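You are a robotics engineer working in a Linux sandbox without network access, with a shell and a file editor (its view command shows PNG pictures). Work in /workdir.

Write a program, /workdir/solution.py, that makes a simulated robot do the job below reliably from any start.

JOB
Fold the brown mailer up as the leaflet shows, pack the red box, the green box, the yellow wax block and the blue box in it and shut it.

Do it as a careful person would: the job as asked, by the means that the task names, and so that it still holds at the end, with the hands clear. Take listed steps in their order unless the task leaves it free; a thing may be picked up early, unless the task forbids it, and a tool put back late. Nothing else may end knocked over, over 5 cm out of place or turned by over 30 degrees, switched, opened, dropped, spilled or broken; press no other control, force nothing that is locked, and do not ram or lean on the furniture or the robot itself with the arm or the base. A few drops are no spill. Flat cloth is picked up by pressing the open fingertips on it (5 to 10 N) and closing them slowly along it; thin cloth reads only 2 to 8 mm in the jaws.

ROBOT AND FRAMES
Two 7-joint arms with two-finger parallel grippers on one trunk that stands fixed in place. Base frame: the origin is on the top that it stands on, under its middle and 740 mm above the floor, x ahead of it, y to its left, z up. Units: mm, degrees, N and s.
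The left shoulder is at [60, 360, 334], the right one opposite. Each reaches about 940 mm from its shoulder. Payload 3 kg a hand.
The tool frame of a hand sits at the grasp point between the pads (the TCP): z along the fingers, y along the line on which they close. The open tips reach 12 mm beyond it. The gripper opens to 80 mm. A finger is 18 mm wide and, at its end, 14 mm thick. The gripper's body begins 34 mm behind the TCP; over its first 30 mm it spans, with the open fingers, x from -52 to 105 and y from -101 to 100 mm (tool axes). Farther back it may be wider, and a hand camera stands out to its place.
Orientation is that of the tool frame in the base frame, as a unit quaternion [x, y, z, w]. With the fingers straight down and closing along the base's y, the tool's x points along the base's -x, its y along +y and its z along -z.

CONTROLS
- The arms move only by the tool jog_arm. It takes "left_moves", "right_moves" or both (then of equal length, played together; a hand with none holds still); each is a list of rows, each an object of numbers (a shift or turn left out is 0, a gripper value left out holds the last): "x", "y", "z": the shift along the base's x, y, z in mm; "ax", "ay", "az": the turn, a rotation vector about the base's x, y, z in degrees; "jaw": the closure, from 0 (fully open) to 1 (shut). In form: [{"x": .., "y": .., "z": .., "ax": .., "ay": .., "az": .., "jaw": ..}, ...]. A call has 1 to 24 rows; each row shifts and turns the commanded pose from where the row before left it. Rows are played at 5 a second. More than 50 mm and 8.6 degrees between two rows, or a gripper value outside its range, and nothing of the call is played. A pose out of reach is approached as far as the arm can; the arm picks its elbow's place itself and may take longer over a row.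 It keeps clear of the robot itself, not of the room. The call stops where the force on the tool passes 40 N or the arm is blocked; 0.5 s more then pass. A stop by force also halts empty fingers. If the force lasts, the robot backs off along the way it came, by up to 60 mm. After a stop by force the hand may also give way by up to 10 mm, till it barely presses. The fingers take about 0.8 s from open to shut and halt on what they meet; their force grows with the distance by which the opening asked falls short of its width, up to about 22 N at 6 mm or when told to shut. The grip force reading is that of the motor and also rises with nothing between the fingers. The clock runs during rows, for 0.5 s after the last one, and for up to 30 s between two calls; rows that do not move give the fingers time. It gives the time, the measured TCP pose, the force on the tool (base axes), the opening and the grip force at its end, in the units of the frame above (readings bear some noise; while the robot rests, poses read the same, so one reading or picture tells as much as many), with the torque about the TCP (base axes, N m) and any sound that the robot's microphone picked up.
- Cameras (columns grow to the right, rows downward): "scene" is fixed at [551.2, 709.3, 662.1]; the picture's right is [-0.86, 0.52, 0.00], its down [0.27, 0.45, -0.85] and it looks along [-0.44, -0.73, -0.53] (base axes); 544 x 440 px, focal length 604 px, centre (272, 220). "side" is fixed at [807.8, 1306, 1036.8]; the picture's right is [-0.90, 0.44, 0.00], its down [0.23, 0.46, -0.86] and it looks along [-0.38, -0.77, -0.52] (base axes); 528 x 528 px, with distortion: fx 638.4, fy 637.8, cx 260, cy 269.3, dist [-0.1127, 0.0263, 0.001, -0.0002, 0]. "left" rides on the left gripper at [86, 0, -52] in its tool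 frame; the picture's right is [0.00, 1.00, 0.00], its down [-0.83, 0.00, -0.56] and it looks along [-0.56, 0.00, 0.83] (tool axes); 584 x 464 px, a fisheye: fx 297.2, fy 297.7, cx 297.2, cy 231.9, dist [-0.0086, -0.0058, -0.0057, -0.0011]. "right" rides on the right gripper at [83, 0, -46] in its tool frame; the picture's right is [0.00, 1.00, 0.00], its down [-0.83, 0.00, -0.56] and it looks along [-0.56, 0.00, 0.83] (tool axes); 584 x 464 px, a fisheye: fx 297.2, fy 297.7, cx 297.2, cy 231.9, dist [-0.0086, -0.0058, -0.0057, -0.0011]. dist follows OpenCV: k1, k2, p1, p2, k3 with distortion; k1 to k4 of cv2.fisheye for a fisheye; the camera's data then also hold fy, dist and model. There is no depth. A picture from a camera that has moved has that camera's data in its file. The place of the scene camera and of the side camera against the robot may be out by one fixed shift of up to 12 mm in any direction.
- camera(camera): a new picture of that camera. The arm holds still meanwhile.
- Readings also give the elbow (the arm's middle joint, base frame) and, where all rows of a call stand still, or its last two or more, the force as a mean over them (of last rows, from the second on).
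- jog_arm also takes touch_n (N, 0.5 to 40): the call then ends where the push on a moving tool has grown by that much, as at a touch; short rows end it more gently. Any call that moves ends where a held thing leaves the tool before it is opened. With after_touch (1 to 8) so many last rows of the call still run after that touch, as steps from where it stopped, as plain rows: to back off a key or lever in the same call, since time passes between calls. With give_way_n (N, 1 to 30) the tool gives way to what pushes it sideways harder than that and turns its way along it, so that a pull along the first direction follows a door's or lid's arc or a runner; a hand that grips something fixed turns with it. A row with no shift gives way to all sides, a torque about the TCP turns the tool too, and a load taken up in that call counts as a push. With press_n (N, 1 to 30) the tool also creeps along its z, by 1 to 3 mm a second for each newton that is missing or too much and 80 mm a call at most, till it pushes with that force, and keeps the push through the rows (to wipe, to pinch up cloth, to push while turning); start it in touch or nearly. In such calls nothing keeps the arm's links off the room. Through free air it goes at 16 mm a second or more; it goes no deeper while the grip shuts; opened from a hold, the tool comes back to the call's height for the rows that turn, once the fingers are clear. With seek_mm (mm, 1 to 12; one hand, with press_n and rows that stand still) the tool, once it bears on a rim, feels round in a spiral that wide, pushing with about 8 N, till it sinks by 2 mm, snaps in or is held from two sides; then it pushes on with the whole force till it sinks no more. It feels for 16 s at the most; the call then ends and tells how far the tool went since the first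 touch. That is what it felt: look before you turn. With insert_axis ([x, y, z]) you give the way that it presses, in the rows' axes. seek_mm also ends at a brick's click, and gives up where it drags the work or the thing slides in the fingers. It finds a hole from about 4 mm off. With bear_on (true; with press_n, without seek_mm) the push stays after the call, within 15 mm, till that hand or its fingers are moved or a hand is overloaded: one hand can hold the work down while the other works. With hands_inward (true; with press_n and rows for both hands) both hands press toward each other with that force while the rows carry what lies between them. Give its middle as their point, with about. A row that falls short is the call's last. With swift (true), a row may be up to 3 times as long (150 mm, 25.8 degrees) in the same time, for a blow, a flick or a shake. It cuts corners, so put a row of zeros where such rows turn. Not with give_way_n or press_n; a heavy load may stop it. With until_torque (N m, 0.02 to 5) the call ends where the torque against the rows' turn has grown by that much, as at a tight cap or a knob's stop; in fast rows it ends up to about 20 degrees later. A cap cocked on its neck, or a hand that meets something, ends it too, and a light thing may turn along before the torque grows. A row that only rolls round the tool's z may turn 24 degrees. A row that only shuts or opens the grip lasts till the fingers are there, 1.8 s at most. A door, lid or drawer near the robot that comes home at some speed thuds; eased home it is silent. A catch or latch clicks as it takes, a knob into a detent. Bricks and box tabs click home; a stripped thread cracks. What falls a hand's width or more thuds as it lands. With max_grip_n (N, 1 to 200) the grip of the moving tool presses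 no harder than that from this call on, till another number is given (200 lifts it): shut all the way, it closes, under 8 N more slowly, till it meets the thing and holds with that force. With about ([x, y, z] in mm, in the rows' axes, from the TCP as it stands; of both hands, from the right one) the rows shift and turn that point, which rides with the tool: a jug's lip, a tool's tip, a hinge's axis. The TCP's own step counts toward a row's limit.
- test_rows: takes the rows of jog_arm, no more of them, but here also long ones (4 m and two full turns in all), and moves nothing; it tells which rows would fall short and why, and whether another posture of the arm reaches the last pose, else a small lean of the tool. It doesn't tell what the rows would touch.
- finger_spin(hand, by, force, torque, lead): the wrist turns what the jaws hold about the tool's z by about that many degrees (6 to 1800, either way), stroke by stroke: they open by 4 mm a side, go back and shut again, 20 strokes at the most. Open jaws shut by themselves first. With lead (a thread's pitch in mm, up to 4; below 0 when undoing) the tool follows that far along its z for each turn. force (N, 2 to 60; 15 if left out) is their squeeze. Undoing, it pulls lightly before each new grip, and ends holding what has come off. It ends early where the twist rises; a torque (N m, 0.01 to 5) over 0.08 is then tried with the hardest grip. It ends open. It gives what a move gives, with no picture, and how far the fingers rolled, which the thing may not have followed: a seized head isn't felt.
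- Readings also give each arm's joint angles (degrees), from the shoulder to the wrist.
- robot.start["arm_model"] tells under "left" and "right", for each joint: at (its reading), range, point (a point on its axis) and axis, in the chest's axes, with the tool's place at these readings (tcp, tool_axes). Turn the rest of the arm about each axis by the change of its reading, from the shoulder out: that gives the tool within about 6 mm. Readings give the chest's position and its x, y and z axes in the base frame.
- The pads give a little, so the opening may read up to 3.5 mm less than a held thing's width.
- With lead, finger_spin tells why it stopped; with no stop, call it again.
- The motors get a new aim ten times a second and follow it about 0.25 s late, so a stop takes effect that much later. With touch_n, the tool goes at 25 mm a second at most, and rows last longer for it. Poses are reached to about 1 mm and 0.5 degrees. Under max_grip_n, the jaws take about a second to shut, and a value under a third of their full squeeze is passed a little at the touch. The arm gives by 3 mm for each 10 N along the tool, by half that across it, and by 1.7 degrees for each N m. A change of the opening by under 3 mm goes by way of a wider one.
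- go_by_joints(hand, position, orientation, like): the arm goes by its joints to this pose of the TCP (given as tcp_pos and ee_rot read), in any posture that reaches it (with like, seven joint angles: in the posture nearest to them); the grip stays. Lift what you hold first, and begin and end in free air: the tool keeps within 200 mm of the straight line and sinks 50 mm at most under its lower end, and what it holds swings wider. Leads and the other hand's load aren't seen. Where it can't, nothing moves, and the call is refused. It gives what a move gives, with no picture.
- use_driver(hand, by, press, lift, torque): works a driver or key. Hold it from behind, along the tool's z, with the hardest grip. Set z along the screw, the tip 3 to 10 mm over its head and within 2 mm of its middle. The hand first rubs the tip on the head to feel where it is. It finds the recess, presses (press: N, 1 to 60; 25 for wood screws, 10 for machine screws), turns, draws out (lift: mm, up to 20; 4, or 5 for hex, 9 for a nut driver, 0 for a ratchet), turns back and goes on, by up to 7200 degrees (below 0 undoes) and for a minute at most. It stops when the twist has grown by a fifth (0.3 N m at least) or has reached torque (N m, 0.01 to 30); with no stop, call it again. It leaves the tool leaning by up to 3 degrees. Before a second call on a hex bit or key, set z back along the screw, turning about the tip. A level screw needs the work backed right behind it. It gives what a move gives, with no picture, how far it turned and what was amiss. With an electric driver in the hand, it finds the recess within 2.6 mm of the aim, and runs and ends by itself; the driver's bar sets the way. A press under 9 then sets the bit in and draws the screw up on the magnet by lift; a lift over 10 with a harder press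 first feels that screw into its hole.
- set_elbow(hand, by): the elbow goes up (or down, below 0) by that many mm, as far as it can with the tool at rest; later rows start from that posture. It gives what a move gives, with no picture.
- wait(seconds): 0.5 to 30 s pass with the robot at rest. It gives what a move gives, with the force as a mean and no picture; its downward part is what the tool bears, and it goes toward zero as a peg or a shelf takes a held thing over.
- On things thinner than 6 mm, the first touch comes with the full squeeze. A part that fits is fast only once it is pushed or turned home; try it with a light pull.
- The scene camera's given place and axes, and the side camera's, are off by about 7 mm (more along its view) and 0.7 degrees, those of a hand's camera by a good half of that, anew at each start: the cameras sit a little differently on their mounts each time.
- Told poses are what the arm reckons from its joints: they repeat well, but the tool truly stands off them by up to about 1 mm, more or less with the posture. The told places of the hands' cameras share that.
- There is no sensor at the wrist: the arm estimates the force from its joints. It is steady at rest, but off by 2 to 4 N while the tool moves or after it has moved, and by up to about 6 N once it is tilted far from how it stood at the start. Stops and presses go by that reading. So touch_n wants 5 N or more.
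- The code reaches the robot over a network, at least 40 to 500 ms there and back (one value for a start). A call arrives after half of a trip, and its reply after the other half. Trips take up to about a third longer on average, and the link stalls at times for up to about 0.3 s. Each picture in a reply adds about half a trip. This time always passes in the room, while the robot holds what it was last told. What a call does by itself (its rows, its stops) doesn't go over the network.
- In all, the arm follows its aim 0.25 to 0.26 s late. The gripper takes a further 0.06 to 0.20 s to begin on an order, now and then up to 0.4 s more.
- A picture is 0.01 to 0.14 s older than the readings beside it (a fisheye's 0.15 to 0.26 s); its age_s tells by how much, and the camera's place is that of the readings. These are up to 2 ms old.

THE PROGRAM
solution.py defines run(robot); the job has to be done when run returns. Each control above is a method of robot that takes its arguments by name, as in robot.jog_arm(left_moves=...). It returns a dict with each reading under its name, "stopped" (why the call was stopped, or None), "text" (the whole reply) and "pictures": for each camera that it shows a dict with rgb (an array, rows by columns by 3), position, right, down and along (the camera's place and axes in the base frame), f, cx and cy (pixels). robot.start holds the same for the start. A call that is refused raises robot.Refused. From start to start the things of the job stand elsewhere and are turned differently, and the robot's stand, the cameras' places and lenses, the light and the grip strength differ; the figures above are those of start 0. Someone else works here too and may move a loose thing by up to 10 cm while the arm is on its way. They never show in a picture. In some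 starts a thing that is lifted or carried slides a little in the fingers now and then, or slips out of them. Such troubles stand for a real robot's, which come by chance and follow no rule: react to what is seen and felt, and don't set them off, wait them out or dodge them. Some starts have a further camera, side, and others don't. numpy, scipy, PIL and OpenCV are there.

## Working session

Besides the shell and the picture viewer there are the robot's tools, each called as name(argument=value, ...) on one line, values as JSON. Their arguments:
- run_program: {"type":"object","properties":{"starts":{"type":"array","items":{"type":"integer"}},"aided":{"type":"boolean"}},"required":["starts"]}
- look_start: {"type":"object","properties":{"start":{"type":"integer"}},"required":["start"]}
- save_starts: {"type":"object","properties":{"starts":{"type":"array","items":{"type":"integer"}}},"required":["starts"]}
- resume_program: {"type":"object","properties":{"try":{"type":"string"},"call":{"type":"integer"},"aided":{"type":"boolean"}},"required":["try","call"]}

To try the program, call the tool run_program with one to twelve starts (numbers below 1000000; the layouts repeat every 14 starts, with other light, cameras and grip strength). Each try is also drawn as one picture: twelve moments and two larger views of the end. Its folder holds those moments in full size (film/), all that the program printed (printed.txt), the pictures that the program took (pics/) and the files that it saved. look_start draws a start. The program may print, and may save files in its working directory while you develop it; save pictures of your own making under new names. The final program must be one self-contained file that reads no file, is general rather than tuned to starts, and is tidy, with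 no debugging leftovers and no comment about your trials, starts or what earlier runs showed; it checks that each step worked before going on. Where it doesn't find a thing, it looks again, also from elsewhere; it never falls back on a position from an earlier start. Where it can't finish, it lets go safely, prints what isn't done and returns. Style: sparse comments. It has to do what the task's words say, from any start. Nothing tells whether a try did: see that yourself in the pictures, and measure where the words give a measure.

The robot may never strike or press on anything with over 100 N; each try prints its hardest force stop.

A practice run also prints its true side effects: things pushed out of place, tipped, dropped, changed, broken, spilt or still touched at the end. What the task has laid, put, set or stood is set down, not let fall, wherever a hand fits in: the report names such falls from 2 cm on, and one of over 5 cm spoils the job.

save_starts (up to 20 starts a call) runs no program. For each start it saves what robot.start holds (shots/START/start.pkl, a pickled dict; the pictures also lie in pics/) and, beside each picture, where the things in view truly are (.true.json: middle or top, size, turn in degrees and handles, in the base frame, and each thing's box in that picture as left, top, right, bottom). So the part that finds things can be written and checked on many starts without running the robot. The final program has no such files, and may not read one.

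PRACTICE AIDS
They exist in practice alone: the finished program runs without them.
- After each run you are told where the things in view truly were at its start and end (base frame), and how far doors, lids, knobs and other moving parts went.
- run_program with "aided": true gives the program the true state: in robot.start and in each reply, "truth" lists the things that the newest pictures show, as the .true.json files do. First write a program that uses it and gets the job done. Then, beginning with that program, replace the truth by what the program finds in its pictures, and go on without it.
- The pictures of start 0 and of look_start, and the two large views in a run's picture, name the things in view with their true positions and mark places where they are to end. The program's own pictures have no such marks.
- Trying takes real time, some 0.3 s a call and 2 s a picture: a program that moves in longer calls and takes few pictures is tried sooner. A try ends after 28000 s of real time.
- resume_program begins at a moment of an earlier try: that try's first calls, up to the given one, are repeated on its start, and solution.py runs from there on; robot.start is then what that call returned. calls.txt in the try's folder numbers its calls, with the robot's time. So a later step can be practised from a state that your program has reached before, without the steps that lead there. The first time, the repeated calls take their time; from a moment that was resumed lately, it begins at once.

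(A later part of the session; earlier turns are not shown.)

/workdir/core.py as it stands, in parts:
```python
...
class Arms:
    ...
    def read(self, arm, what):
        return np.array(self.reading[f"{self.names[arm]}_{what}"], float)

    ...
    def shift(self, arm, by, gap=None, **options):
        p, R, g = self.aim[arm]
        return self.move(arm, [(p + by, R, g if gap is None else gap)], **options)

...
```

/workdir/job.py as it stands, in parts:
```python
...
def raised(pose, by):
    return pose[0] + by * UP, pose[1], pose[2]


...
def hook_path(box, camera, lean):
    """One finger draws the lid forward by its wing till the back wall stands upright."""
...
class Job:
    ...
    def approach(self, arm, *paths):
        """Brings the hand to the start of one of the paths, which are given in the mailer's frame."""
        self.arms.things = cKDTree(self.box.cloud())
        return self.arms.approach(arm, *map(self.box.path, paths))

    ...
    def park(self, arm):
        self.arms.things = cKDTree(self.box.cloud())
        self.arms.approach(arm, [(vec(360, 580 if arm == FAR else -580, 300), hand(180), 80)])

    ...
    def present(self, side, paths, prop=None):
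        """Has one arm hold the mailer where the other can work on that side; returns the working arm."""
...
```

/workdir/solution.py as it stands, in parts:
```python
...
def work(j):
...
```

```bash
cd /workdir && cat model.py && cat job.py
```

```text
from core import *


# ---------------------------------------------------------------- the mailer

# The blank in its own frame: u across, v toward the lid, z up; sides are +1 and -1.
# Each panel has its parent, a point on its crease, the way it points and its outline.
CARD = 3.0
HALF_U, HALF_V = 102.5, 63.5
REACH = 310.0
FEET = np.array([b for c in TRUNK[:3] for b in beads(*c)]
                + [(60, -360, z, r) for z, r in ((10, 95), (50, 90), (90, 80), (130, 72), (170, 70), (230, 75))])


def symmetric(half):
    return half + [(-u, v) for u, v in half[::-1]]


PANELS = {
    "floor": (None, (0, 0), (0, 1), symmetric([(102.5, -63.5), (102.5, 63.5)])),
    "front": ("floor", (0, -63.5), (0, -1), symmetric([(99.5, -126), (99.5, -63.5)])),
    "back": ("floor", (0, 63.5), (0, 1), symmetric([(99.5, 63.5), (99.5, 126.5)])),
    "lid": ("back", (0, 126.5), (0, 1), symmetric([(92, 126.5), (92, 250)])),
    "tuck": ("lid", (0, 250), (0, 1), symmetric([(87, 250), (87, 287), (81, 301), (67, 307)]))}
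for s in (1, -1):
    for name, parent, u0, outline in [
            ("front ear", "front", 99.5, [(99.5, -124), (134, -122), (159.5, -109), (159.5, -67), (99.5, -67)]),
            ("back ear", "back", 99.5, [(99.5, 67), (159.5, 67), (159.5, 109), (134, 122), (99.5, 124)]),
            ("outer", "floor", 102.5, [(102.5, -64.5), (166, -64.5), (166, 64.5), (102.5, 64.5)]),
            ("rim", ("outer", s), 166, [(166, -61), (173, -61), (173, 61), (166, 61)]),
            ("inner", ("rim", s), 173, [(173, -61), (234.5, -58), (234.5, 58), (173, 61)]),
            ("wing", "lid", 92, [(92, 128), (104, 131), (118, 139), (129, 152), (140, 172), (146, 190),
                                 (146, 224), (92, 242)])]:
        PANELS[name, s] = (parent, (s * u0, 0), (s, 0), [(s * u, v) for u, v in outline[::s]])


class Mailer:
    def __init__(self, x, y, yaw, angles=()):
        self.place = vec(x, y, yaw)
        self.angles = {**dict.fromkeys(PANELS, 0.0), **dict(angles)}

    def at(self, *p):
        return vec(*self.place[:2], 0) + turn(2, self.place[2]) @ vec(*p)

    def local(self, p):
        return (p - vec(*self.place[:2], 0)) @ turn(2, self.place[2])

    def path(self, path):
        return [(self.at(*p), turn(2, self.place[2]) @ R, g) for p, R, g in path]

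    def frames(self):
        """For each panel, the turn and shift that take the flat blank's points to it."""
        out = {None: (turn(2, self.place[2]), vec(*self.place[:2], CARD / 2))}
        for name, (parent, crease, (du, dv), _) in PANELS.items():
            R, t = out[parent]
            fold = turn(0, dv * self.angles[name]) if dv else turn(1, -du * self.angles[name])
            c = vec(*crease, 0)
            out[name] = R @ fold, t + R @ (c - fold @ c)
        return out

    def point(self, panel, u, v):
        R, t = self.frames()[panel]
        return t + R @ vec(u, v, 0)

    def cloud(self, names=PANELS):
        frames = self.frames()
        return np.concatenate([GRIDS[n] @ frames[n][0].T + frames[n][1] for n in names])

    def put(self, place, **angles):
        return Mailer(*place, {**self.angles, **angles})

    def room(self):
        """How far the card is from what it may not touch; flat card slides under the robot's feet."""
        points = self.cloud()
        standing = points[points[:, 2] > 6]
        room = min(Bench.room(points).min(), REACH - 25 - points[:, 0].mean())
        if len(standing):
            room = min(room, gap_between(standing, np.full(len(standing), 5), FEET[:, :3], FEET[:, 3]))
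        return room

    def way(self, goal):
        """Places that lead to the goal, each shifted to where the card has room."""
        steps = int(max(abs(goal[2] - self.place[2]) / 15, np.linalg.norm(goal[:2] - self.place[:2]) / 50)) + 1
        shifts = [vec(x, y, 0) for x in range(-75, 76, 15) for y in range(-45, 46, 15)]
        places, last = [], np.zeros(3)
        for place in np.linspace(self.place, goal, steps + 1)[1:-1]:
            last = max(shifts, key=lambda shift: min(20, self.put(place + shift).room())
                       - 0.05 * np.linalg.norm(shift) - 0.05 * np.linalg.norm(shift - last))
            places.append(place + last)
        return places + [vec(*goal)]


def grid(outline, step=8.0):
    ring = np.array(outline, np.float32)
    us, vs = (np.linspace(a, b, int((b - a) / step) + 2) for a, b in zip(ring.min(0), ring.max(0)))
    return np.array([(u, v, 0) for u in us for v in vs
                     if cv2.pointPolygonTest(ring, (float(u), float(v)), True) > -1])


GRIDS = {name: grid(panel[3]) for name, panel in PANELS.items()}
from model import *


# ---------------------------------------------------------------- strokes

def lowest(R, gap):
    """How far the fingertips reach below the TCP."""
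    return -R[2, 2] * TIP + abs(R[2, 0]) * 9 + abs(R[2, 1]) * (gap / 2 + 8)


def heading(a):
    return vec(cos(a), sin(a), 0)


def raised(pose, by):
    return pose[0] + by * UP, pose[1], pose[2]


def moved(path, by):
    return [(p + by, R, g) for p, R, g in path]


def resting(u, v, z, R, gap):
    return vec(u, v, z + lowest(R, gap)), R, gap


def sided(path, side):
    """A path on the +u side, mirrored for the other one."""
    m = vec(side, 1, 1)
    return [(p * m, R * np.outer(m, vec(1, side, 1)), g) for p, R, g in path]


def flap_path(crease, out, length, table, gap):
    """Carries a flap on the fingers' flank; rows are angle, lean, overlap and squeeze."""
    o, path = heading(out), []

    def ray(a):
        return cos(a) * o + sin(a) * UP

    for angle, lean, overlap, squeeze in table:
        edge = crease + (length - squeeze) * ray(angle) + CARD / 2 * ray(angle - 90)
        corner = edge - overlap * ray(max(angle, 90 - lean))
        path.append((corner + TIP * ray(90 - lean) + 9 * ray(-lean), hand(out + 180, lean, out), gap))
    return path


def poke(u, angle, radius, lean):
    """The fingertips behind the back wall and lid."""
    R = hand(-90, lean, 90)
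    return vec(u, HALF_V + radius * cos(angle), radius * sin(angle)) - R @ vec(9, 0, TIP), R, 40


def ear_path(end, side, wall):
    """The inner finger sweeps an ear round; rows are angle, radius, height, two leans and opening."""
    e, path = (1 if end == "back" else -1), []
    for angle, radius, height, lean, forward, gap in EAR_BACK if end == "back" else EAR_FRONT:
        H, n = turn(0, forward) @ hand(-90, lean, 0), heading(-e * (angle + 90))
        tip = vec(99.5, e * HALF_V, height) + radius * heading(-e * angle)
        tip -= n * (CARD / 2 + 9 * abs(n @ H[:, 0]) + 6 * abs(n @ H[:, 1]))
        tip[1] += e * 42 * cos(wall) / sin(wall) * np.interp(angle, (0, 50), (1, 0))
        path.append((tip - (6 + gap / 2) * H[:, 1] - TIP * H[:, 2], H, gap))
    lead = [vec(22, -25, 45), vec(22, 0, 0)] if end == "back" else [vec(0, 0, 50)]
    return sided([moved(path, by)[0] for by in lead] + path, side)


def side_lift(side):
    return flap_path(vec(side * HALF_U, -34, CARD / 2), 90 - 90 * side, 134, SIDE_LIFT, 0)


def roll_path(side, table):
    """The inner finger rolls the side flap over; rows are its three bends, where it bears, leans and opening."""
    path = []
    for outer, rim, inner, reach, lean, forward, gap in table:
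        R, t = Mailer(0, 0, 0, {("outer", 1): outer, ("rim", 1): rim, ("inner", 1): inner}).frames()["inner", 1]
        H, bend = turn(0, forward) @ hand(-90, lean, 0), outer + rim + inner + lean
        if bend < 90:
            corner = t + R @ vec(234.5, 0, -CARD / 2) + (61.5 - reach) * H[:, 2]
        else:
            corner = t + R @ vec(173 + reach, 0, -CARD / 2)
        path.append((corner - (13 * (bend < 180) + gap / 2) * H[:, 1] - TIP * H[:, 2], H, gap))
    return sided(path, side)


def hook_path(box, camera, lean):
    """One finger draws the lid forward by its wing till the back wall stands upright."""
    H, path, now = hand(camera, lean, -90), [], box.angles["back"]
    for back, behind, above in ((now, 22, 70), (now, 22, 0), (80, 0, 0), (UPRIGHT, 0, 0)):
        edge = box.put((0, 0, 0), back=back, lid=box.angles["lid"] + 2).point(("wing", 1), 126, 231)
        path.append((edge + vec(9, behind + 3, above) - H @ vec(0, -40 * cos(camera), TIP - 24), H, 80))
    return path


def wall_grip(u):
    return vec(u, -HALF_V, 50), hand(0 if u > 0 else 180), 0


UPRIGHT = 88
FRONT_LIFT = [(0, 0, -0.7, 0), (0, 0, 0.6, 6), (10, 0, 0, 7), (20, 0, 0, 7.5), (30, 0, 0, 7.5), (40, 0, 0, 7),
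              (50, 0, 0, 6.5)]
FRONT_PUSH = [(12, 25, 4, -12), (12, 25, 4, 4), (28, 28, 10, 6), (45, 28, 14, 5), (60, 26, 14, 4), (75, 24, 13, 2),
              (90, 24, 11, 0), (105, 27, 10, 0), (120, 30, 9, 0), (135, 30, 9, 0), (149, 30, 9, 0)]
LID_LIFT = [(0, 0, -0.7, 0), (0, 0, 0.6, 5), (4, 0, 0, 5.5), (10, 0, 0, 6), (20, 0, 0, 6), (30, 4, 0, 6),
            (40, 9, 0, 7), (50, 14, 0, 8)]
SIDE_LIFT = [(0, 0, -0.7, 0), (0, 0, 0.6, 5), (6, 0, 0, 5)] + [(a, 0, 0, 5) for a in range(14, 99, 12)]
LID_PUSH = [(3.8, 265, 45), (4.2, 218, 45), (15, 214, 48), (30, 212, 50), (45, 212, 50), (60, 212, 52), (75, 213, 56),
            (90, 213, 60), (102, 213, 64)]
BACK_PUSH = [(90, 212, 64), (78, 212, 64), (73, 139, 64), (65, 91, 64), (57, 62, 63), (57, 55, 62), (75, 55, 60),
             (95, 55, 60), (115, 55, 60), (135.5, 55, 60)]
LID_LEAVE = [(91, 62, 60), (78, 122, 64), (72, 215, 64), (66, 285, 50)]
EAR_FRONT = [(a, 43, 30, 0, 0, 60) for a in (-20, 10, 40, 70, 95, 120, 140)]
EAR_BACK = [(-14, 54, 20, 20, 18, 0), (0, 49, 20, 20, 18, 0), (25, 48, 20, 18, 10, 0), (50, 48, 24, 15, 2, 0),
            (75, 46, 32, 10, 0, 10), (100, 45, 34, 8, 0, 30), (125, 43, 35, 8, 0, 50), (150, 42, 35, 8, 4, 60)]
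ROLL_UP = [(42, 6, 2, 56, 0, 8, 48), (58, 14, 8, 48, 0, 8, 48), (76, 18, 10, 45, 0, 8, 48), (90, 26, 10, 44, 0, 10, 48),
           (90, 42, 14, 44, 0, 12, 48)]
ROLL_IN = [(90, 60, 14, 44, 0, 12, 48), (90, 76, 15, 42, 4, 12, 46), (90, 88, 22, 35, 4, 12, 46), (90, 90, 35, 35, 0, 12, 42),
           (90, 90, 55, 38, 0, 12, 34), (90, 90, 75, 41, 0, 12, 22), (90, 90, 90, 40, 0, 12, 10)]
SPOTS = {1: (285, -175, 100), -1: (250, -90, 125)}


class Job:
    def __init__(self, arms):
        self.arms, self.box, self.grip = arms, None, {}

    def approach(self, arm, *paths):
        """Brings the hand to the start of one of the paths, which are given in the mailer's frame."""
        self.arms.things = cKDTree(self.box.cloud())
        return self.arms.approach(arm, *map(self.box.path, paths))

    def reach(self, arm, path, height=90, slow=4):
        path = self.approach(arm, [raised(path[0], height)] + path)[1:]
        self.arms.move(arm, [raised(path[0], slow + 6), raised(path[0], slow)], speed=150)
        self.arms.move(arm, path[:1], speed=7, jolts=2)
        return path

    def hold(self, arm, u, v, R, gap, force=14):
        self.reach(arm, [resting(u, v, CARD - 1.5, R, gap)], slow=5)
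        self.arms.press(arm, force)

    def let_go(self, arm, by=120):
        self.arms.move(arm, [raised(self.arms.aim[arm], by)], speed=150)
        if self.arms.pressing.pop(arm, None):
            self.arms.aim[arm] = (*self.arms.pose(arm), self.arms.aim[arm][2])

    def release(self, arm, by=70):
        self.arms.move(arm, [(*self.arms.aim[arm][:2], 60)] * 2)
        self.grip.pop(arm, None)
        self.let_go(arm, by)

    def park(self, arm):
        self.arms.things = cKDTree(self.box.cloud())
        self.arms.approach(arm, [(vec(360, 580 if arm == FAR else -580, 300), hand(180), 80)])

    def crease(self, arm, path, out, seconds=2):
        """Feels for the bench and a flap's edge, lifts the flap by that edge and lets it spring back."""
        o = turn(2, self.box.place[2]) @ heading(out)
        path = self.reach(arm, moved(path[:1], 8 * heading(out) + 3 * UP) + path, 57, 2)[1:]
        self.arms.shift(arm, -10 * UP, speed=7, jolts=2, touch_n=6)
        path = moved(path, UP * (self.arms.pose(arm)[0][2] + 0.9 - path[0][0][2]))
        if self.arms.move(arm, moved(path[:1], 8 * o) + moved(path[:1], -8 * o), speed=7, jolts=2, touch_n=5):
            raise Failed("an edge of the mailer wasn't felt")
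        path = moved(path, o * ((self.arms.pose(arm)[0] - path[0][0]) @ o))
        self.show(arm,'edge')
        self.arms.move(arm, [raised(path[0], -1.3), path[1]], speed=8, jolts=2)
        self.arms.move(arm, path[2:], speed=20, jolts=3)
        self.arms.wait(seconds)
        self.look("lifted");self.show(arm)
        self.arms.move(arm, moved(path[-1:], 8 * o + 12 * UP) + moved(path[-1:], 40 * o + 15 * UP))
        self.look("rest")

    def drag(self, x, y, near=10.0):
        """Slides the mailer over the bench under the fingertips, which slip as they go."""
        for _ in range(8):
            shift = vec(x, y, 0) - self.box.at(0, 0, 0)
            if np.linalg.norm(shift) < near:
                return
            shift = unit(shift) * min(130, np.linalg.norm(shift) * 1.35)
            ahead, strokes = -np.sign(sin(self.box.place[2])), []
            if self.box.angles["back"] > 15:
                spots = [(u, 40, hand(-90, 10, 90)) for u in (0, -12, -24)]
            else:
                spots = [(0, 115 if ahead > 0 else v, hand(a - self.box.place[2], 10, 40 - self.box.place[2]))
                         for v in (0, -35) for a in (40, 220)]
            for u, v, R in spots:
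                p, R, g = self.box.path([resting(u, v, CARD - 2.5, R, 80)])[0]
                strokes.append([(p + 100 * UP, R, g), (p, R, g), (p + shift, R, g), (p + shift + 100 * UP, R, g)])
            self.arms.things = cKDTree(self.box.cloud())
            path = self.arms.approach(FAR, *strokes)
            self.arms.move(FAR, [raised(path[1], 12), raised(path[1], 6)], speed=200)
            self.arms.move(FAR, path[1:2], speed=7, jolts=2)
            self.arms.move(FAR, path[2:3], speed=16, jolts=8)
            self.arms.move(FAR, path[3:], speed=200)
            self.look()
        raise Failed("the mailer doesn't slide into place")

    def steer(self, arm, goal, grips):
        """Pinches the front wall, which sets it upright, and slides the mailer to the goal."""
        places = self.box.put(self.box.place, front=90).way(goal)
        if arm not in self.grip:
            ways = []
            for p, R, _ in grips:
                edge = self.box.local(self.box.point("front", p[0], -112))
                ways.append(self.box.path([(edge + 60 * UP, R, 50), (edge, R, 50), (p, R, 0)])
                            + [Mailer(*place).path([(p, R, 0)])[0] for place in places])
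            self.arms.things = cKDTree(self.box.cloud())
            way = self.arms.approach(arm, *ways)
            self.arms.move(arm, way[1:3] + way[2:3])
            if self.arms.gap(arm) < 0.5:
                raise Failed("the mailer wasn't gripped")
            self.grip[arm] = grips[[w is way for w in ways].index(True)]
        self.arms.move(arm, [Mailer(*place).path([self.grip[arm]])[0] for place in places], speed=70, spin=35, jolts=2)
        self.box = self.box.put(goal, front=90)
        self.look("steered")

    def station(self, side, paths, prop=None):
        """A place for the mailer at which one arm can follow the paths on that side while the other holds it."""
        worker = FAR if side > 0 else NEAR

        def room(box, enough):
            least, things = box.room() + 6, cKDTree(box.cloud())
            for holding in [[raised(wall_grip(-70 * side), 70), wall_grip(-70 * side)]] + ([prop] if prop else []):
                ways = postures(1 - worker, box.path(holding), None, things) if least > enough else []
                if not ways:
                    return -99
                least, (c, r, _) = min(least, ways[0][0]), body(1 - worker, ways[0][1][-1:], 3)
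                for path in paths:
                    ways = postures(worker, box.path(path), (c[0], r), things) if least > enough else []
                    least = min(least, ways[0][0] if ways else -99)
            return least

        places = [vec(*SPOTS[side]) + (x, y, a) for x in range(-45, 46, 15) for y in range(-45, 76, 15)
                  for a in range(-30, 31, 6)]
        places.sort(key=lambda place: np.linalg.norm((place - SPOTS[side]) * (1, 1, 2.5)))
        best = -20, None
        for rank, place in enumerate([self.box.place] + places):
            best = max(best, (room(self.box.put(place, front=90), best[0]), place), key=lambda option: option[0])
            if best[0] > 14 - rank / 40:
                break
        print('station', side, best, rank)
        if best[0] <= 0:
            raise Failed("there is no room to work on the mailer's side")
        return best[1]

    def present(self, side, paths, prop=None):
        """Has one arm hold the mailer where the other can work on that side; returns the working arm."""
        worker, goal = FAR if side > 0 else NEAR, self.station(side, paths, prop)
        if worker in self.grip:
            self.stand_by(1 - worker)
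            self.steer(worker, goal, [])
            self.release(worker, 100)
            self.look("released")
        if 1 - worker not in self.grip or np.abs(goal - self.box.place).max() > 1:
            self.stand_by(worker)
            self.steer(1 - worker, goal, [wall_grip(-70 * side)])
        return worker

    def stand_by(self, arm):
        self.arms.things = cKDTree(self.box.cloud())
        self.arms.approach(arm, [(vec(370, 300 if arm == FAR else -480, 270), hand(0), 60)])

    def back_wall(self):
        self.hold(FAR, -15, -40, hand(-90, 12, -90), 80, 18)
        self.crease(NEAR, flap_path(vec(-25, HALF_V, CARD / 2), 90, 243.5, LID_LIFT, 40), 90)
        path = self.box.path([poke(-25, *row) for row in LID_PUSH])
        self.arms.move(NEAR, [raised(path[0], 60), path[0]])
        self.arms.move(NEAR, path[1:], speed=70, jolts=3)
        self.arms.wait(5)
        self.look("up")
        self.arms.move(NEAR, self.box.path([poke(-25, *row) for row in BACK_PUSH]), speed=45, jolts=3)
        self.arms.wait(15)
        self.look("bent");self.show(NEAR);self.show(FAR)
        self.arms.move(NEAR, self.box.path([poke(-25, *row) for row in LID_LEAVE]))
        self.let_go(FAR)
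        self.look("rest", back=70, lid=-12)
        self.park(NEAR)

    def front_wall(self):
        self.hold(FAR, 80, 10, hand(-90, 12, 90), 80, 20)
        crease = vec(0, -HALF_V, CARD / 2)
        self.crease(NEAR, flap_path(crease, -90, 62.5, FRONT_LIFT, 70), -90)
        path = self.box.path(flap_path(crease - vec(56, 0, 0), -90, 62.5, FRONT_PUSH, 70))
        self.arms.move(NEAR, [raised(path[0], 15)])
        self.arms.move(NEAR, path, speed=35, jolts=3)
        self.arms.wait(15)
        self.look("bent");self.show(NEAR);self.show(FAR)
        self.arms.move(NEAR, path[-2:4:-1], speed=80)
        self.let_go(NEAR)
        self.let_go(FAR)
        self.look("rest", front=87)

    def ears(self, side):
        paths = {end: ear_path(end, side, wall) for end, wall in (("front", 90), ("back", self.box.angles["back"]))}
        arm = self.present(side, paths.values())
        for end, path in paths.items():
            path = self.approach(arm, path)
            self.arms.move(arm, path, speed=60, jolts=2)
            self.arms.wait(5)
            self.look("bent");self.show(arm)
            self.arms.move(arm, [path[-2], path[-3], path[-4], raised(path[-4], 70)], speed=100)
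            self.look("rest", {(end + " ear", side): 84})

    def side_up(self, side):
        path = side_lift(side)
        lead = moved(path[:1], vec(10 * side, 0, 60)) + moved(path[:1], vec(10 * side, 0, 0))
        self.crease(self.present(side, [lead + path]), path, 90 - 90 * side, 6)
        self.look(None, {("outer", side): 50, ("rim", side): 8})

    def roll(self, side, prop):
        up, down = roll_path(side, ROLL_UP), roll_path(side, ROLL_IN)
        arm = self.present(side, [[raised(up[0], 50)] + up + down], hook_path(self.box) if prop else None)
        path = self.approach(arm, [raised(up[0], 50)] + up + down)
        self.arms.move(arm, path[1:len(up) + 1], speed=50, jolts=2)
        self.look("up");self.show(arm)
        if prop:
            self.release(1 - arm, 110)
            self.look("free")
            self.arms.move(1 - arm, self.approach(1 - arm, hook_path(self.box)), speed=60)
            self.look("prop", back=88)
        for row, pose in zip(ROLL_IN, self.box.path(down)):
            self.arms.move(arm, [pose], speed=25, jolts=1)
            self.look(str(row[1:3]) + str(self.arms.force(arm)) + str(self.arms.gap(arm)))
        self.arms.shift(arm, 0 * UP, 0)
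        self.look("shut", {("outer", side): 90, ("rim", side): 90, ("inner", side): 90});self.show(arm)
```

```bash
cd /workdir && cat dev.py mock.py solution.py s_fold.py m.sh
```

```text
from model import *
import time
np.set_printoptions(precision=1,suppress=True,linewidth=200)
TN={'front wall':'front','back wall':'back','lid':'lid','tuck flap':'tuck'}
SN={'front ear':'front ear','back ear':'back ear','outer wall':'outer','wall top':'rim','inner wall':'inner','lid wing':'wing'}
def key(n,mirror):
    n=n[13:]
    if n in TN: return TN[n]
    s,r=n.split(' ',1);return SN[r],(1 if s=='right' else -1)*(-1 if mirror else 1)
def short(k): return k if isinstance(k,str) else (k[0][0]+'e' if 'ear' in k[0] else k[0])+'+-'[k[1]<0]
def angs(a): return ' '.join(f'{short(k)}={v:.0f}' for k,v in a.items() if abs(v)>1.5)
class Spy:
    """logs odd reply lines, keeps the newest truth"""
    def __init__(s,r): s._r=r;s.start=r.start;s.Refused=r.Refused;s.truth=r.start.get('truth');s.n=0;s.last=r.start
    def __getattr__(s,m):
        def f(**k):
            s.n+=1
            try: r=getattr(s._r,m)(**k)
            except s.Refused as e: print('  !refused',s.n,m,str(e)[:200],*[np.round(k[x]) for x in ('position','like') if x in k],s.last.get(k.get('hand','')+'_joint angles'));raise
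            s.last=r
            if r.get('truth') is not None: s.truth=r['truth']
            ex=[l.split('; the commanded')[0].replace(' (the readings are from after the stop)','').replace('the force on the tool passed its limit','force')[:170] for l in r['text'].split('\n') if not l.startswith(('t:','left_','right_','left joints','right joints','chest','stops so','taken')) and 'as was asked' not in l]
            if ex: print('  !',s.n,m,ex)
            if m=='go_by_joints':
                d=np.abs(np.array(r[k['hand']+'_joint angles'])-k['like']).max()
                if d>4: print('  !posture off',s.n,np.array(k['like']).round(),r[k['hand']+'_joint angles'])
            return r
        return f
def begin(robot,mirror=False):
    r=Spy(robot)
    if 'left_tcp_pos' not in r.start: r.start=r.wait(seconds=.5)
    return Arms(r,mirror)
def truth(A,tag='',cams=('side',),M=None):
    for c in cams: A.picture(c)
    T=A.robot.truth;T=T['things'] if isinstance(T,dict) else T;mir=A.flip[1]<0
    t=[t for t in T if t['name']=='brown mailer'][0]
    a={key(t['name'],mir):t['now'] for t in T if 'now' in t and 'mailer' in t['name']};a={k:a[k] for k in PANELS if k in a}
    m=Mailer(t['centre'][0],t['centre'][1]*A.flip[1],(wrap((180-t['yaw'] if mir else t['yaw'])-65)+65),{**(M.angles if M else {}),**a})
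    if tag is not None: print(f'#{A.robot.n}',tag,m.place,f"z{t['centre'][2]:.0f} tilt{t['tilt']}" if t['tilt'] or t['centre'][2]>2 else '',angs(a))
    return m
def show(A,arm,tag='',M=None):
    p=A.pose(arm)[0];print(f'#{A.robot.n}',tag,'NF'[arm],'t',A.reading['t'],M.local(p) if M else p,'err',p-A.aim[arm][0],'F',A.force(arm),'q',A.joints(arm).round().astype(int),'gap',A.gap(arm))
def best(arm,path,others=None,things=None):
    w=postures(arm,path,others,things)
    return (round(w[0][0]),w[0][1][0].round().astype(int),w[0][1][-1].round().astype(int)) if w else None

def start(robot,mir=None):
    if mir is None:
        T=robot.start['truth'];T=T['things'] if isinstance(T,dict) else T
        mir=[t for t in T if t['name']=='brown mailer'][0]['centre'][1]>0
    return begin(robot,mir)
HB=[((-21,-100,-50),(21,100,-35)),((-31,-100,-100),(31,100,-50)),((-52,-19,-85),(-25,19,-46)),((72,-21,-78),(108,21,-40)),((-44,-44,-200),(44,44,-100)),((30,-8,-98),(75,8,-66))]
def handgap(pose,P,fingers=False):
    p,R,g=pose;L=(P-p)@R;B=list(HB)
    if fingers: B=[b for s in (1,-1) for b in (((-9,s*g/2,-8),(9,s*(g/2+14),12)),((-10,s*g/2,-34),(10,s*(g/2+26),-16)))]
    d=[]
    for a,b in B:
        lo,hi=np.minimum(a,b),np.maximum(a,b);e=np.maximum(lo-L,L-hi)
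        d.append((np.linalg.norm(np.maximum(e,0),axis=1)+np.minimum(e.max(1),0)).min())
    return min(d)
def handpts(pose):
    p,R,g=pose;o=[]
    for a,b in HB:
        ax=[np.linspace(x,y,int(abs(y-x)/12)+2) for x,y in zip(a,b)]
        o.append(np.stack(np.meshgrid(*ax),-1).reshape(-1,3))
    return np.concatenate(o)@R.T+p
def near(pose,M,lim=10):
    s=''
    for n in PANELS:
        P=M.cloud([n]);a,b=handgap(pose,P),handgap(pose,P,True)
        if a<lim: s+=f' {short(n)}:{a:.0f}'
        if b<lim/2: s+=f' f/{short(n)}:{b:.0f}'
    z=handpts(pose)[:,2].min()
    return s+(f' table:{z:.0f}' if z<lim+5 else '')
PARKQ=np.array([-10,0,0,135,0,45,-10.])
def bl(arm,q,g=80):
    c,r,_=body(arm,np.array(q,float)[None],g);return c[0],r
def pair(M,harm,hpath,wpath,things=None):
    h=postures(harm,M.path(hpath),None,things)
    if not h: return (-99,'no holder')
    out=[]
    for room,tr in h[:12:3]:
        w=postures(1-harm,M.path(wpath),bl(harm,tr[-1],hpath[-1][2]),things)
        if w: out.append((round(min(room,w[0][0])),round(room),tr[-1].round().astype(int),w[0][1][0].round().astype(int),w[0][1][-1].round().astype(int)))
    return max(out,key=lambda o:o[0]) if out else (-99,'no worker')
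def devjob(robot,mir=None,angles={}):
    import job
    class D(job.Job):
        def look(s,tag='',*a,**k):
            s.box=truth(s.arms,tag,('side',),s.box or Mailer(0,0,0,angles))
        def show(s,arm,tag=''): show(s.arms,arm,tag,s.box)
    import os;setenv(int(os.getcwd().split('start')[1].split('_')[0].split('/')[0])%14)
    j=D(start(robot,mir));j.look('start')
    return j
ROWS={0:(179,-.01),1:(145,.03),2:(210,-.18),3:(196,-.06),4:(212,-.05),5:(154,.13),6:(165,.11),7:(197,.03),8:(187,-.06),9:(205,-.12),10:(188,-.06),11:(184,.14),12:(198,-.16),13:(188,0)}
def setenv(L):
    Bench.leaflet={1:(451.5,-161.7,1),4:(427,-63,-11),12:(413,-130,15)}.get(L,(900,0,0));Bench.board=(ROWS[L][0]-76,ROWS[L][1])
"""kinematics-only stand-in for the robot (canonical frame)"""
from dev import *
class Mock:
    class Refused(Exception): pass
    def __init__(s,q=None):
        s.q=[np.array(a,float) for a in (q or ([9,13,4,110,-1,57,14],[5,3,1,122,0,55,6]))];s.g=[80,80];s.t=0;s.n=0;s.start=s.r();s.low=(99,0)
    def r(s,stop=None):
        d={'stopped':stop,'text':'','t':round(s.t,1)}
        for a,n in enumerate(('right','left')):
            p,R=tool_pose(a,s.q[a]);d.update({n+'_tcp_pos':p,n+'_ee_rot':Rot.from_matrix(R).as_quat(),n+'_joint angles':s.q[a],n+'_finger_gap':max(s.g[a],2.),n+'_ft_force':np.zeros(3)})
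        return d
    def wait(s,seconds): s.t+=seconds;s.n+=1;return s.r()
    def go_by_joints(s,hand,position,orientation,like): s.q[hand=='left']=np.array(like);s.t+=3;s.n+=1;return s.r()
    def jog_arm(s,left_moves=None,right_moves=None,touch_n=None,**k):
        s.n+=1;s.t+=.8;a=int(left_moves is not None);rows=left_moves or right_moves;p,R=tool_pose(a,s.q[a]);low=99;sl=99
        if touch_n: rows=rows[:len(rows)//2]
        for r in rows:
            p=p+vec(r['x'],r['y'],r['z']);R=Rot.from_rotvec([r['ax'],r['ay'],r['az']],degrees=True).as_matrix()@R
            q,ok=solve(a,p,R,s.q[a][None],20);s.q[a]=q[0];s.g[a]=80*(1-r['jaw']);s.t+=.2
            if not ok[0]: print('  MOCK unreachable',s.n,'NF'[a],p,q[0].round());break
            low=min(low,clearance(a,q,s.g[a],bl(1-a,s.q[1-a],s.g[1-a]))[0]);sl=min(sl,np.minimum(q-LOW,HIGH-q).min())
        if low<5 or sl<1.5: print('  MOCK tight',s.n,'NF'[a],round(low),round(sl),p,s.q[a].round())
        return s.r('as was asked' if touch_n else None)
def mockjob(place,angles={},q=None):
    import job
    class D(job.Job):
        def look(s,tag='',a={},**k): s.box=Mailer(*s.box.place,{**s.box.angles,**a,**k})
        def show(s,arm,tag=''): show(s.arms,arm,tag,s.box)
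    j=D(Arms(Mock(q),False));j.box=Mailer(*place,angles);return j
def why(arm,q,gap,others=None):
    c,r,link=body(arm,q[None],gap);x,y,z=c[0].T;inner=link<=1
    return dict(trunk=gap_between(c[:,link>=2],r[link>=2],TRUNK_BALLS[:,:3],TRUNK_BALLS[:,3])[0].round(),self=gap_between(c[:,link>=4],r[link>=4],c[:,inner],r[inner])[0].round(),
      other=gap_between(c,r,*others)[0].round() if others else 99,leaf=(Bench.room(c[0])-r+5).min().round(),slack=np.minimum(q-LOW,HIGH-q).min().round())
import core
_p=core.postures
def _lp(arm,path,others=None,things=None,hint=None):
    w=_p(arm,path,others,things,hint)
    if hint is None: return w
    if not w: print('  MOCK plan','NF'[arm],path[1][0],'none');return w
    r,t=w[0];ws=[why(arm,q,path[-1][2],others) for q in t];m={k:(int(min(x[k] for x in ws)),int(np.argmin([x[k] for x in ws]))) for k in ws[0]}
    print('  MOCK plan','NF'[arm],path[-1][0].round(),'room',round(r),t[0].round().astype(int),t[-1].round().astype(int),len(t),{k:v for k,v in m.items() if v[0]<(6 if k=='slack' else 20)})
    return w
core.postures=_lp
_r=core.route
def _lr(*a):
    t=time.time();w=_r(*a)
    if w is None or len(w)>1: print('  MOCK route',w and len(w),round(time.time()-t,1),clearance(a[0],np.array([a[1],a[2]]),*a[3:6]))
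    if w is None:
        for q in np.linspace(a[1],a[2],6): print('      ',q.round(),tool_pose(a[0],q)[0],clearance(a[0],q[None],*a[3:6]),{k:int(v) for k,v in why(a[0],q,a[3],a[4]).items()})
    return w
core.route=_lr
import sys;sys.path.insert(0,'/workdir')
from dev import *
from job import *
def work(j):
    j.drag(245,-165)
    if MOCK: j.box=Mailer(240,-167,87)
    j.front_wall()
    j.park(NEAR)
    j.steer(FAR,vec(225,-130,222),[(vec(-25,-HALF_V,50),hand(a),0) for a in (0,180)])
    j.release(FAR)
    j.back_wall()
    j.steer(FAR,vec(245,-125,190),[(vec(u,-HALF_V,50),hand(a),0) for u in (-25,) for a in (0,180)])
    j.ears(1);j.side_up(1)
    j.ears(-1);j.side_up(-1)
    j.roll(-1,True)
MOCK=False
def run(robot):
    try: work(devjob(robot,False))
    except Failed as e: print('FAILED',e)
if __name__=='__main__':
    from mock import *
    MOCK=True;setenv(0)
    j=mockjob((240,-167,87));t=time.time()
    try: work(j)
    except Failed as e: print('FAILED',e)
    print(j.arms.reading['t'],j.arms.robot.n,time.time()-t)
import sys;sys.path.insert(0,'/workdir')
from dev import *
from job import *
def work(j,put=lambda *a,**k:0):
    A=j.arms
    for a in (NEAR,FAR): A.shift(a,vec(0,0,120),speed=200)
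    j.park(NEAR)
    if j.box.place[2]>0:
        j.drag(245,-165);put(245,-165,j.box.place[2])
        j.front_wall();j.look('rest');put(*j.box.place,front=78);j.park(NEAR)
        j.steer(FAR,j.pinch('front',30,-112),[(215,-158,a) for a in (110,150,190,230,270)]);j.show(FAR);j.release(FAR);j.look('turned');put(215,-158,-90,front=78)
        j.back_wall(True)
    else:
        j.drag(74,-150,8);put(74,-150,j.box.place[2])
        j.back_wall(False);put(74,-150,j.box.place[2],back=40)
        j.drag(180,-165);put(180,-165,j.box.place[2],back=40)
        j.back_wall(True);put(180,-165,j.box.place[2],back=78)
        j.steer(FAR,moved(j.pinch('tuck',0,290),vec(0,-15,0)),[(165,-185,-65),(158,-190,-40),(158,-190,-15),(158,-190,10),(175,-182,30),(215,-175,50),(240,-175,70),(245,-175,90)]);j.show(FAR);j.release(FAR);j.look('turned')
        put(245,-175,90,back=78)
        j.front_wall();j.look('rest')
def run(robot):
    try: work(devjob(robot))
    except Failed as e: print('FAILED',e)
if __name__=='__main__':
    from mock import *
    import job
    d=job.Job.drag
    def drag(s,x,y,*a,**k):
        s.look=lambda *a:setattr(s,'box',Mailer(x,y,s.box.place[2],s.box.angles));d(s,x,y,*a,**k);del s.look
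    job.Job.drag=drag
    def put(*a,**k): j.box=Mailer(*a,k);print('PUT',np.array(a))
    for p in ((142,-195,87),(134,-179,-99)):
        Bench.ahead,Bench.skew=(600,0) if p[2]>0 else (439,.194)
        j=mockjob(p);work(j,put);print(j.arms.reading['t'],j.arms.robot.n)
python3 ${1:-solution.py} 2>&1 | grep -a -v '^    ' | cut -c1-190| awk '{ if ($0 ~ /MOCK plan/) {c++; if (c<=2) print; else l=$0} else {if(c>2) print "   ..."c l; c=0; print}}'
```

```bash
cd /workdir && python3 - <<'E'
s=open('job.py').read()
s=s.replace("SPOTS = {1: (285, -175, 100), -1: (250, -90, 125)}","SPOTS = {1: (285, -175, 100), -1: (270, -90, 118)}")
s=s.replace("arm = self.present(side, [[raised(up[0], 50)] + up + down], hook_path(self.box) if prop else None)\n        path = self.approach(arm, [raised(up[0], 50)] + up + down)",
"arm = self.present(side, [[raised(up[0], 35)] + up + down], hook_path(self.box, 0, 15) if prop else None)\n        path = self.approach(arm, [raised(up[0], 35)] + up + down)")
s=s.replace("self.approach(1 - arm, hook_path(self.box))","self.approach(1 - arm, hook_path(self.box, 0, 15))")
open('job.py','w').write(s)
s=open('solution.py').read()
s=s.replace("def work(j):\n","def work(j):\n    for a in (NEAR,FAR): j.arms.shift(a,vec(0,0,120),speed=200)\n    j.park(NEAR)\n")
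open('solution.py','w').write(s)
E
export OMP_NUM_THREADS=1; time ./m.sh
```

```text
  MOCK plan N [ 360. -580.  300.] room 30 [-40 -29   3 153   2  57 -38] [-40 -29   3 153   2  57 -38] 2 {}
  MOCK plan F [234. -87.  15.] room 30 [ 60  13   8 143 -34  23 -84] [ 66  28  -1 137 -49  14 -70] 5 {}
   ...3  MOCK plan N [ 349. -173.   55.] room 3 [ 14   7  14 160  -8  13  39] [ 17   9  12 164 -15   7  47] 11 {'other': (3, 10)}
#13 edge N t 24.4 [  -0.  -136.3   11.6] err [0. 0. 0.] F [0. 0. 0.] q [ 24  21   2 158 -20   2  49] gap 70.0
  MOCK tight 15 N 4 10 [ 350.8 -172.8   54.3] [ 18.   9.  11. 164. -15.   7.  46.]
#16  N t 32.0 [  -0.1 -111.    54.3] err [ 0.  -0.1 -0.1] F [0. 0. 0.] q [ 18   9  11 164 -15   7  46] gap 70.0
#21  N t 56.8 [-56.1 -32.1  36.3] err [-0.1 -0.1  0.1] F [0. 0. 0.] q [ -2  11  26 163  16  34  13] gap 70.0
#21  F t 56.8 [80.1 10.  15.1] err [0. 0. 0.] F [0. 0. 0.] q [ 67  28  -1 137 -48  14 -70] gap 80.0
  MOCK plan N [ 360. -580.  300.] room 30 [-40 -29   3 153   2  57 -38] [-40 -29   3 153   2  57 -38] 2 {}
  MOCK plan F [201. -66.  50.] room 30 [ 61  28   5 115  -4  37 -24] [ 97  21 -20 145  25  17  96] 17 {}
   ...4  MOCK plan N [ 396. -282.  190.] room 30 [  2  10  -1 155   1  15  48] [  9 -17   0 159  16  46  45] 15 {}
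#43 edge N t 99.8 [-25.  317.3  11.6] err [0. 0. 0.] F [0. 0. 0.] q [  2  22   0 153   2   4  48] gap 40.0
#48  N t 117.0 [-25.  228.9 189.3] err [-0.1  0.1 -0. ] F [0. 0. 0.] q [ 10 -17  -1 159  16  46  45] gap 40.0
#56  N t 159.0 [-24.4  39.2  36.7] err [-0.4 -0.5 -0.1] F [0. 0. 0.] q [ 15  23   5 152  65  60   6] gap 40.0
#56  F t 159.0 [-15.1 -40.   15.1] err [0. 0. 0.] F [0. 0. 0.] q [ 81  29 -13 144 -29  -3  52] gap 80.0
  MOCK plan N [ 360. -580.  300.] room 30 [-40 -29   3 153   2  57 -38] [-40 -29   3 153   2  57 -38] 2 {}
  MOCK plan F [259. -58.  50.] room 30 [114  12 -40 147  18  25 101] [ 92  23 -23 142  28  19  55] 10 {}
station 1 (np.float64(16.649579289379446), array([ 300., -175.,  100.])) 7
  MOCK plan N [ 370. -480.  270.] room 30 [   2  -38  -24  161  -18   55 -187] [   2  -38  -24  161  -18   55 -187] 2 {}
  MOCK plan F [370. 300. 270.] room 30 [  10  -39    1  164    0   55 -169] [  10  -39    1  164    0   55 -169] 2 {}
   ...4  MOCK plan F [307. -62.  42.] room 30 [  50   13   -1  145    0   22 -121] [  60   24    0  138    0   18 -110] 10 {}
#77  F t 210.8 [110.5 -26.5  42. ] err [-0.  0.  0.] F [0. 0. 0.] q [  60   24    0  138    0   18 -110] gap 60.0
  MOCK plan F [251. -76.  42.] room 17 [  74   10   -3  153   94   20 -185] [  87   24  -14  140   52   14 -146] 12 {'other': (17, 11), 'leaf': (17, 3)}
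#82  F t 227.8 [106.4  31.5  42.1] err [-0.1 -0.1  0.2] F [0. 0. 0.] q [  88   25  -16  140   53   14 -147] gap 60.0
station 1 (np.float64(14.66155824473745), array([ 285., -190.,  106.])) 13
  MOCK plan F [370. 300. 270.] room 30 [  10  -39    1  164    0   55 -169] [  10  -39    1  164    0   55 -169] 2 {}
  MOCK plan F [291. -89. 141.] room 14 [  56    5    2  164   -1   11 -196] [  59   11    4  136   -1   32 -190] 15 {'other': (14, 14)}
#92 edge F t 246.0 [246.8 -34.   11.6] err [0. 0. 0.] F [0. 0. 0.] q [  57   20    0  160   -2    0 -194] gap 2.0
#97  F t 267.8 [ 96.4 -34.  140.4] err [-0.  0.  0.] F [0. 0. 0.] q [  59   11    4  137   -1   32 -190] gap 2.0
station -1 (np.float64(12.564179217929052), array([285., -75., 130.])) 75
  MOCK plan F [370. 300. 270.] room 30 [  10  -39    1  164    0   55 -169] [  10  -39    1  164    0   55 -169] 2 {}
  MOCK plan N [ 370. -480.  270.] room 30 [   2  -38  -24  161  -18   55 -187] [   2  -38  -24  161  -18   55 -187] 2 {}
   ...4  MOCK plan N [ 376. -143.   42.] room 30 [  21   12    6  146   -3   22 -190] [  30   15    3  157   -6    8 -181] 10 {}
#111  N t 302.8 [-110.4  -26.4   42. ] err [-0.1 -0.   0. ] F [0. 0. 0.] q [  30   15    3  157   -6    8 -181] gap 60.0
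  MOCK plan N [ 329. -177.   42.] room 13 [ -50   13   60  157   -2   42 -203] [ -18   15   42  164  -19   12 -178] 12 {}
  MOCK route 2 0.0 [46.5 22.9]
#117  N t 322.8 [-106.5   31.6   41.9] err [-0.1 -0.1  0.1] F [0. 0. 0.] q [ -18   15   41  164  -19   11 -178] gap 60.0
station -1 (np.float64(14.666462516900324), array([285., -75., 130.])) 0
  MOCK plan N [ 372. -126.  141.] room 15 [ 16  13  -1 150   0  17  65] [ 30  -5   8 158   1  26  86] 15 {'other': (15, 14)}
#124 edge N t 335.2 [-246.8  -34.    11.6] err [0. 0. 0.] F [0. 0. 0.] q [ 17  24   0 148   1   8  65] gap 2.0
#129  N t 357.0 [-96.4 -33.9 140.3] err [-0.  -0.1 -0. ] F [0. 0. 0.] q [ 29  -4   8 158   1  26  86] gap 2.0
station -1 (np.float64(10.290476204700369), array([ 270., -120.,  106.])) 149
  MOCK plan N [ 370. -480.  270.] room 30 [   2  -38  -24  161  -18   55 -187] [   2  -38  -24  161  -18   55 -187] 2 {}
  MOCK plan N [ 300. -214.   37.] room 10 [  52  -32  -60  170  -45   45 -161] [ 157  -13 -137  167  -27   18 -148] 16 {'other': (10, 12), 'slack': (2, 4)}
#136  N t 373.6 [-99.2  -2.5 107.8] err [-0. -0.  0.] F [0. 0. 0.] q [  82  -18  -60  169  -24   35 -150] gap 48.0
  MOCK plan F [180.  -5. 145.] room 20 [ 76 -14   3 157  26  39 -15] [ 72  -5  -3 157  28  33 -29] 7 {}
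  MOCK route 3 0.0 [14.5 35. ]
#151  N t 401.4 [-99.4  -1.8  37.2] err [-0.6 -0.6  0.5] F [0. 0. 0.] q [ 157  -13 -136  167  -27   18 -149] gap 2.0
401.4 151 23.120267629623413
real	0m23.983s
user	0m23.174s
sys	0m0.394s
```

run_program(starts=[0], aided=true)

```text
start 0: the program ran to its end; ended at 453 s after 215 calls; force stops 1, the hardest at 40 N; side effects: mailer left side is still touched; mailer left inner is still touched; mailer right dust is still touched; picture: runs/049_start0/film.png
truly, at the start (base frame, mm): brown mailer middle [142.0, -195.0, 2.0], turned 87.0 degrees; red box middle [97.0, 179.0, 22.0], turned 89.0 degrees; brown mailer inside top [138.0, -195.0, 3.0], turned 87.0 degrees; green box middle [29.0, 179.0, 22.0], turned 89.0 degrees; yellow wax block middle [229.0, 177.0, 21.0], turned 89.0 degrees; blue box middle [164.0, 178.0, 21.0], turned 89.0 degrees
truly, at the end (base frame, mm): brown mailer middle [280.0, -118.0, 6.0], turned 128.0 degrees; red box middle [97.0, 179.0, 22.0], turned 89.0 degrees; brown mailer inside top [277.0, -121.0, 8.0], turned 128.0 degrees; green box middle [29.0, 180.0, 22.0], turned 89.0 degrees; yellow wax block middle [229.0, 177.0, 21.0], turned 89.0 degrees; blue box middle [164.0, 178.0, 21.0], turned 89.0 degrees; brown mailer left inner wall middle [339.0, -187.0, 29.0], turned to 65.9 degrees (shut 90.0, open 0.0); brown mailer left outer wall middle [349.0, -200.0, 26.0], turned to 89.1 degrees (shut 90.0, open 0.0); brown mailer left wall top middle [353.0, -197.0, 57.0], turned to 95.9 degrees (shut 90.0, open 0.0); brown mailer right lid wing middle [158.0, -86.0, 150.0], turned to -2.3 degrees (shut 90.0, open 0.0); brown mailer left front ear middle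 [375.0, -174.0, 21.0], turned to 89.5 degrees (shut 90.0, open 0.0); brown mailer right back ear middle [192.0, -60.0, 54.0], turned to 80.3 degrees (shut 90.0, open 0.0); brown mailer front wall middle [336.0, -78.0, 28.0], turned to 87.3 degrees (shut 90.0, open 0.0); brown mailer back wall middle [234.0, -160.0, 46.0], turned to 85.6 degrees (shut 90.0, open 0.0); brown mailer left lid wing middle [300.0, -267.0, 126.0], turned to -1.3 degrees (shut 90.0, open 0.0); brown mailer right outer wall middle [198.0, -12.0, 20.0], turned to -0.6 degrees (shut 90.0, open 0.0)
truly, parts that move: brown mailer left front ear turns from 90 (shut) to 0 (open) degrees: -0 at the start, -23.5 to 143.9 on the way, 89.5 at the end; brown mailer left inner wall turns from 90 (shut) to 0 (open) degrees: 0 at the start, 0 to 65.9 on the way, 65.9 at the end; brown mailer left wall top turns from 90 (shut) to 0 (open) degrees: 0 at the start, -0.1 to 99.3 on the way, 95.9 at the end; brown mailer left outer wall turns from 90 (shut) to 0 (open) degrees: 0 at the start, 0 to 90.4 on the way, 89.1 at the end; brown mailer front wall turns from 90 (shut) to 0 (open) degrees: 0 at the start, -0.4 to 145.4 on the way, 87.3 at the end; brown mailer back wall turns from 90 (shut) to 0 (open) degrees: -0 at the start, -0 to 137.1 on the way, 85.6 at the end; brown mailer right outer wall turns from 90 (shut) to 0 (open) degrees: 0 at the start, -0.7 to 0.6 on the way, -0.6 at the end; brown mailer right front ear turns from 90 (shut) to 0 (open) degrees: -0 at the start, -25.3 to 146 on the way, 84.6 at the end
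,  130.])) 87
  !posture off 163 [ -85.    7.  104.  150.  -24.   26. -187.] [-80.2, 9.8, 99.3, 149.7, -29.1, 27.6, -183.4]
#167 steered [ 269. -119.  130.]  front=90 back=70 fe+=85 be+=80 fe-=84 be-=81
#173 edge N t 384.7 [-244.9  -33.4    7.1] err [0. 0. 0.] F [0.9 0.5 0.2] q [ 14  24  -2 152   6   4  56] gap 0.0
#179 lifted [ 268. -118.  130.]  front=90 fe+=85 be+=80 fe-=90 be-=90 outer-=90 rim-=12 inner-=7
#179  N t 406.4 [-96.1 -34.4 135.4] err [ 0.4 -0.  -0.2] F [ 2.1  0.4 -0.7] q [ 27  -9   6 165   4  24  80] gap 0.0
#181 rest [ 268. -118.  130.]  front=90 fe+=85 be+=80 fe-=86 be-=81 outer-=48 rim-=6
station -1 (np.float64(10.057951863782264), array([ 285., -120.,  130.])) 158
#186 steered [ 284. -119.  130.]  front=89 back=69 fe+=85 be+=80 fe-=86 outer-=48
#190 up [ 283. -119.  130.]  front=90 fe+=85 be+=80 fe-=90 be-=98 outer-=90 rim-=45 inner-=13
#190  N t 427.6 [-99.6  -3.7 107.4] err [ 0.2  0.5 -0.4] F [ 4.1 -1.8  2.1] q [  24   -2    7  160   -3   34 -187] gap 47.4
#193 free [ 283. -118.  130.]  front=90 back=69 lid=-14 fe+=85 fe-=90 be-=97 outer-=90 rim-=45 inner-=12
  !posture off 195 [105.  -4. -21. 149.  23.  29.  15.] [99.4, -4.3, -15.2, 148.7, 23.9, 29.0, 13.8]
#198 prop [ 282. -118.  129.]  front=90 lid=-12 be+=80 fe-=90 be-=90 outer-=90 rim-=46 inner-=11
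#200 (60, 14)[3.3 0.4 3. ]47.7 [ 281. -116.  129.]  front=90 back=85 be+=80 fe-=90 be-=90 outer-=90 rim-=64 inner-=11
#202 (76, 15)[ 4.  -1.3  6.3]47.1 [ 281. -116.  129.] z2 tilt1 front=89 back=85 lid=-11 be+=80 fe-=90 outer-=90 rim-=80 inner-=9
#204 (88, 22)[ 0.1  0.6 19.9]46.8 [ 278. -117.  128.] z5 tilt8 front=88 back=84 lid=-15 be+=80 fe-=89 outer-=86 rim-=90 inner-=9
#206 (90, 35)[ 2.3 -0.8 27.2]43.5 [ 279. -117.  127.] z6 tilt11 front=88 back=85 lid=-22 be+=80 wing+=-5 fe-=89 outer-=87 rim-=90 inner-=16
  ! 207 jog_arm ['stopped in row 3 (right hand): force at 40 N']
#209 (90, 55)[1.3 2.2 5.5]33.1 [ 276. -119.  130.] z6 tilt9 front=87 back=86 be+=80 fe-=90 outer-=90 rim-=99 inner-=41
#211 (90, 75)[-1.6  7.1 12.2]23.3 [ 278. -116.  128.] z6 tilt10 front=87 back=86 lid=-18 be+=80 wing+=-2 fe-=90 outer-=90 rim-=99 inner-=60
#213 (90, 90)[-1.7  2.7 13.6]21.6 [ 280. -118.  128.] z6 tilt10 front=87 back=86 be+=80 wing+=-2 fe-=90 outer-=89 rim-=96 inner-=65
#215 shut [ 280. -118.  128.] z6 tilt10 front=87 back=86 be+=80 wing+=-2 fe-=90 outer-=89 rim-=96 inner-=66
#215  N t 452.6 [-100.1   -6.4   38.8] err [0.5 0.5 2.1] F [-1.3  2.8 13.5] q [  23   12    6  159   -6   21 -184] gap 21.4
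```

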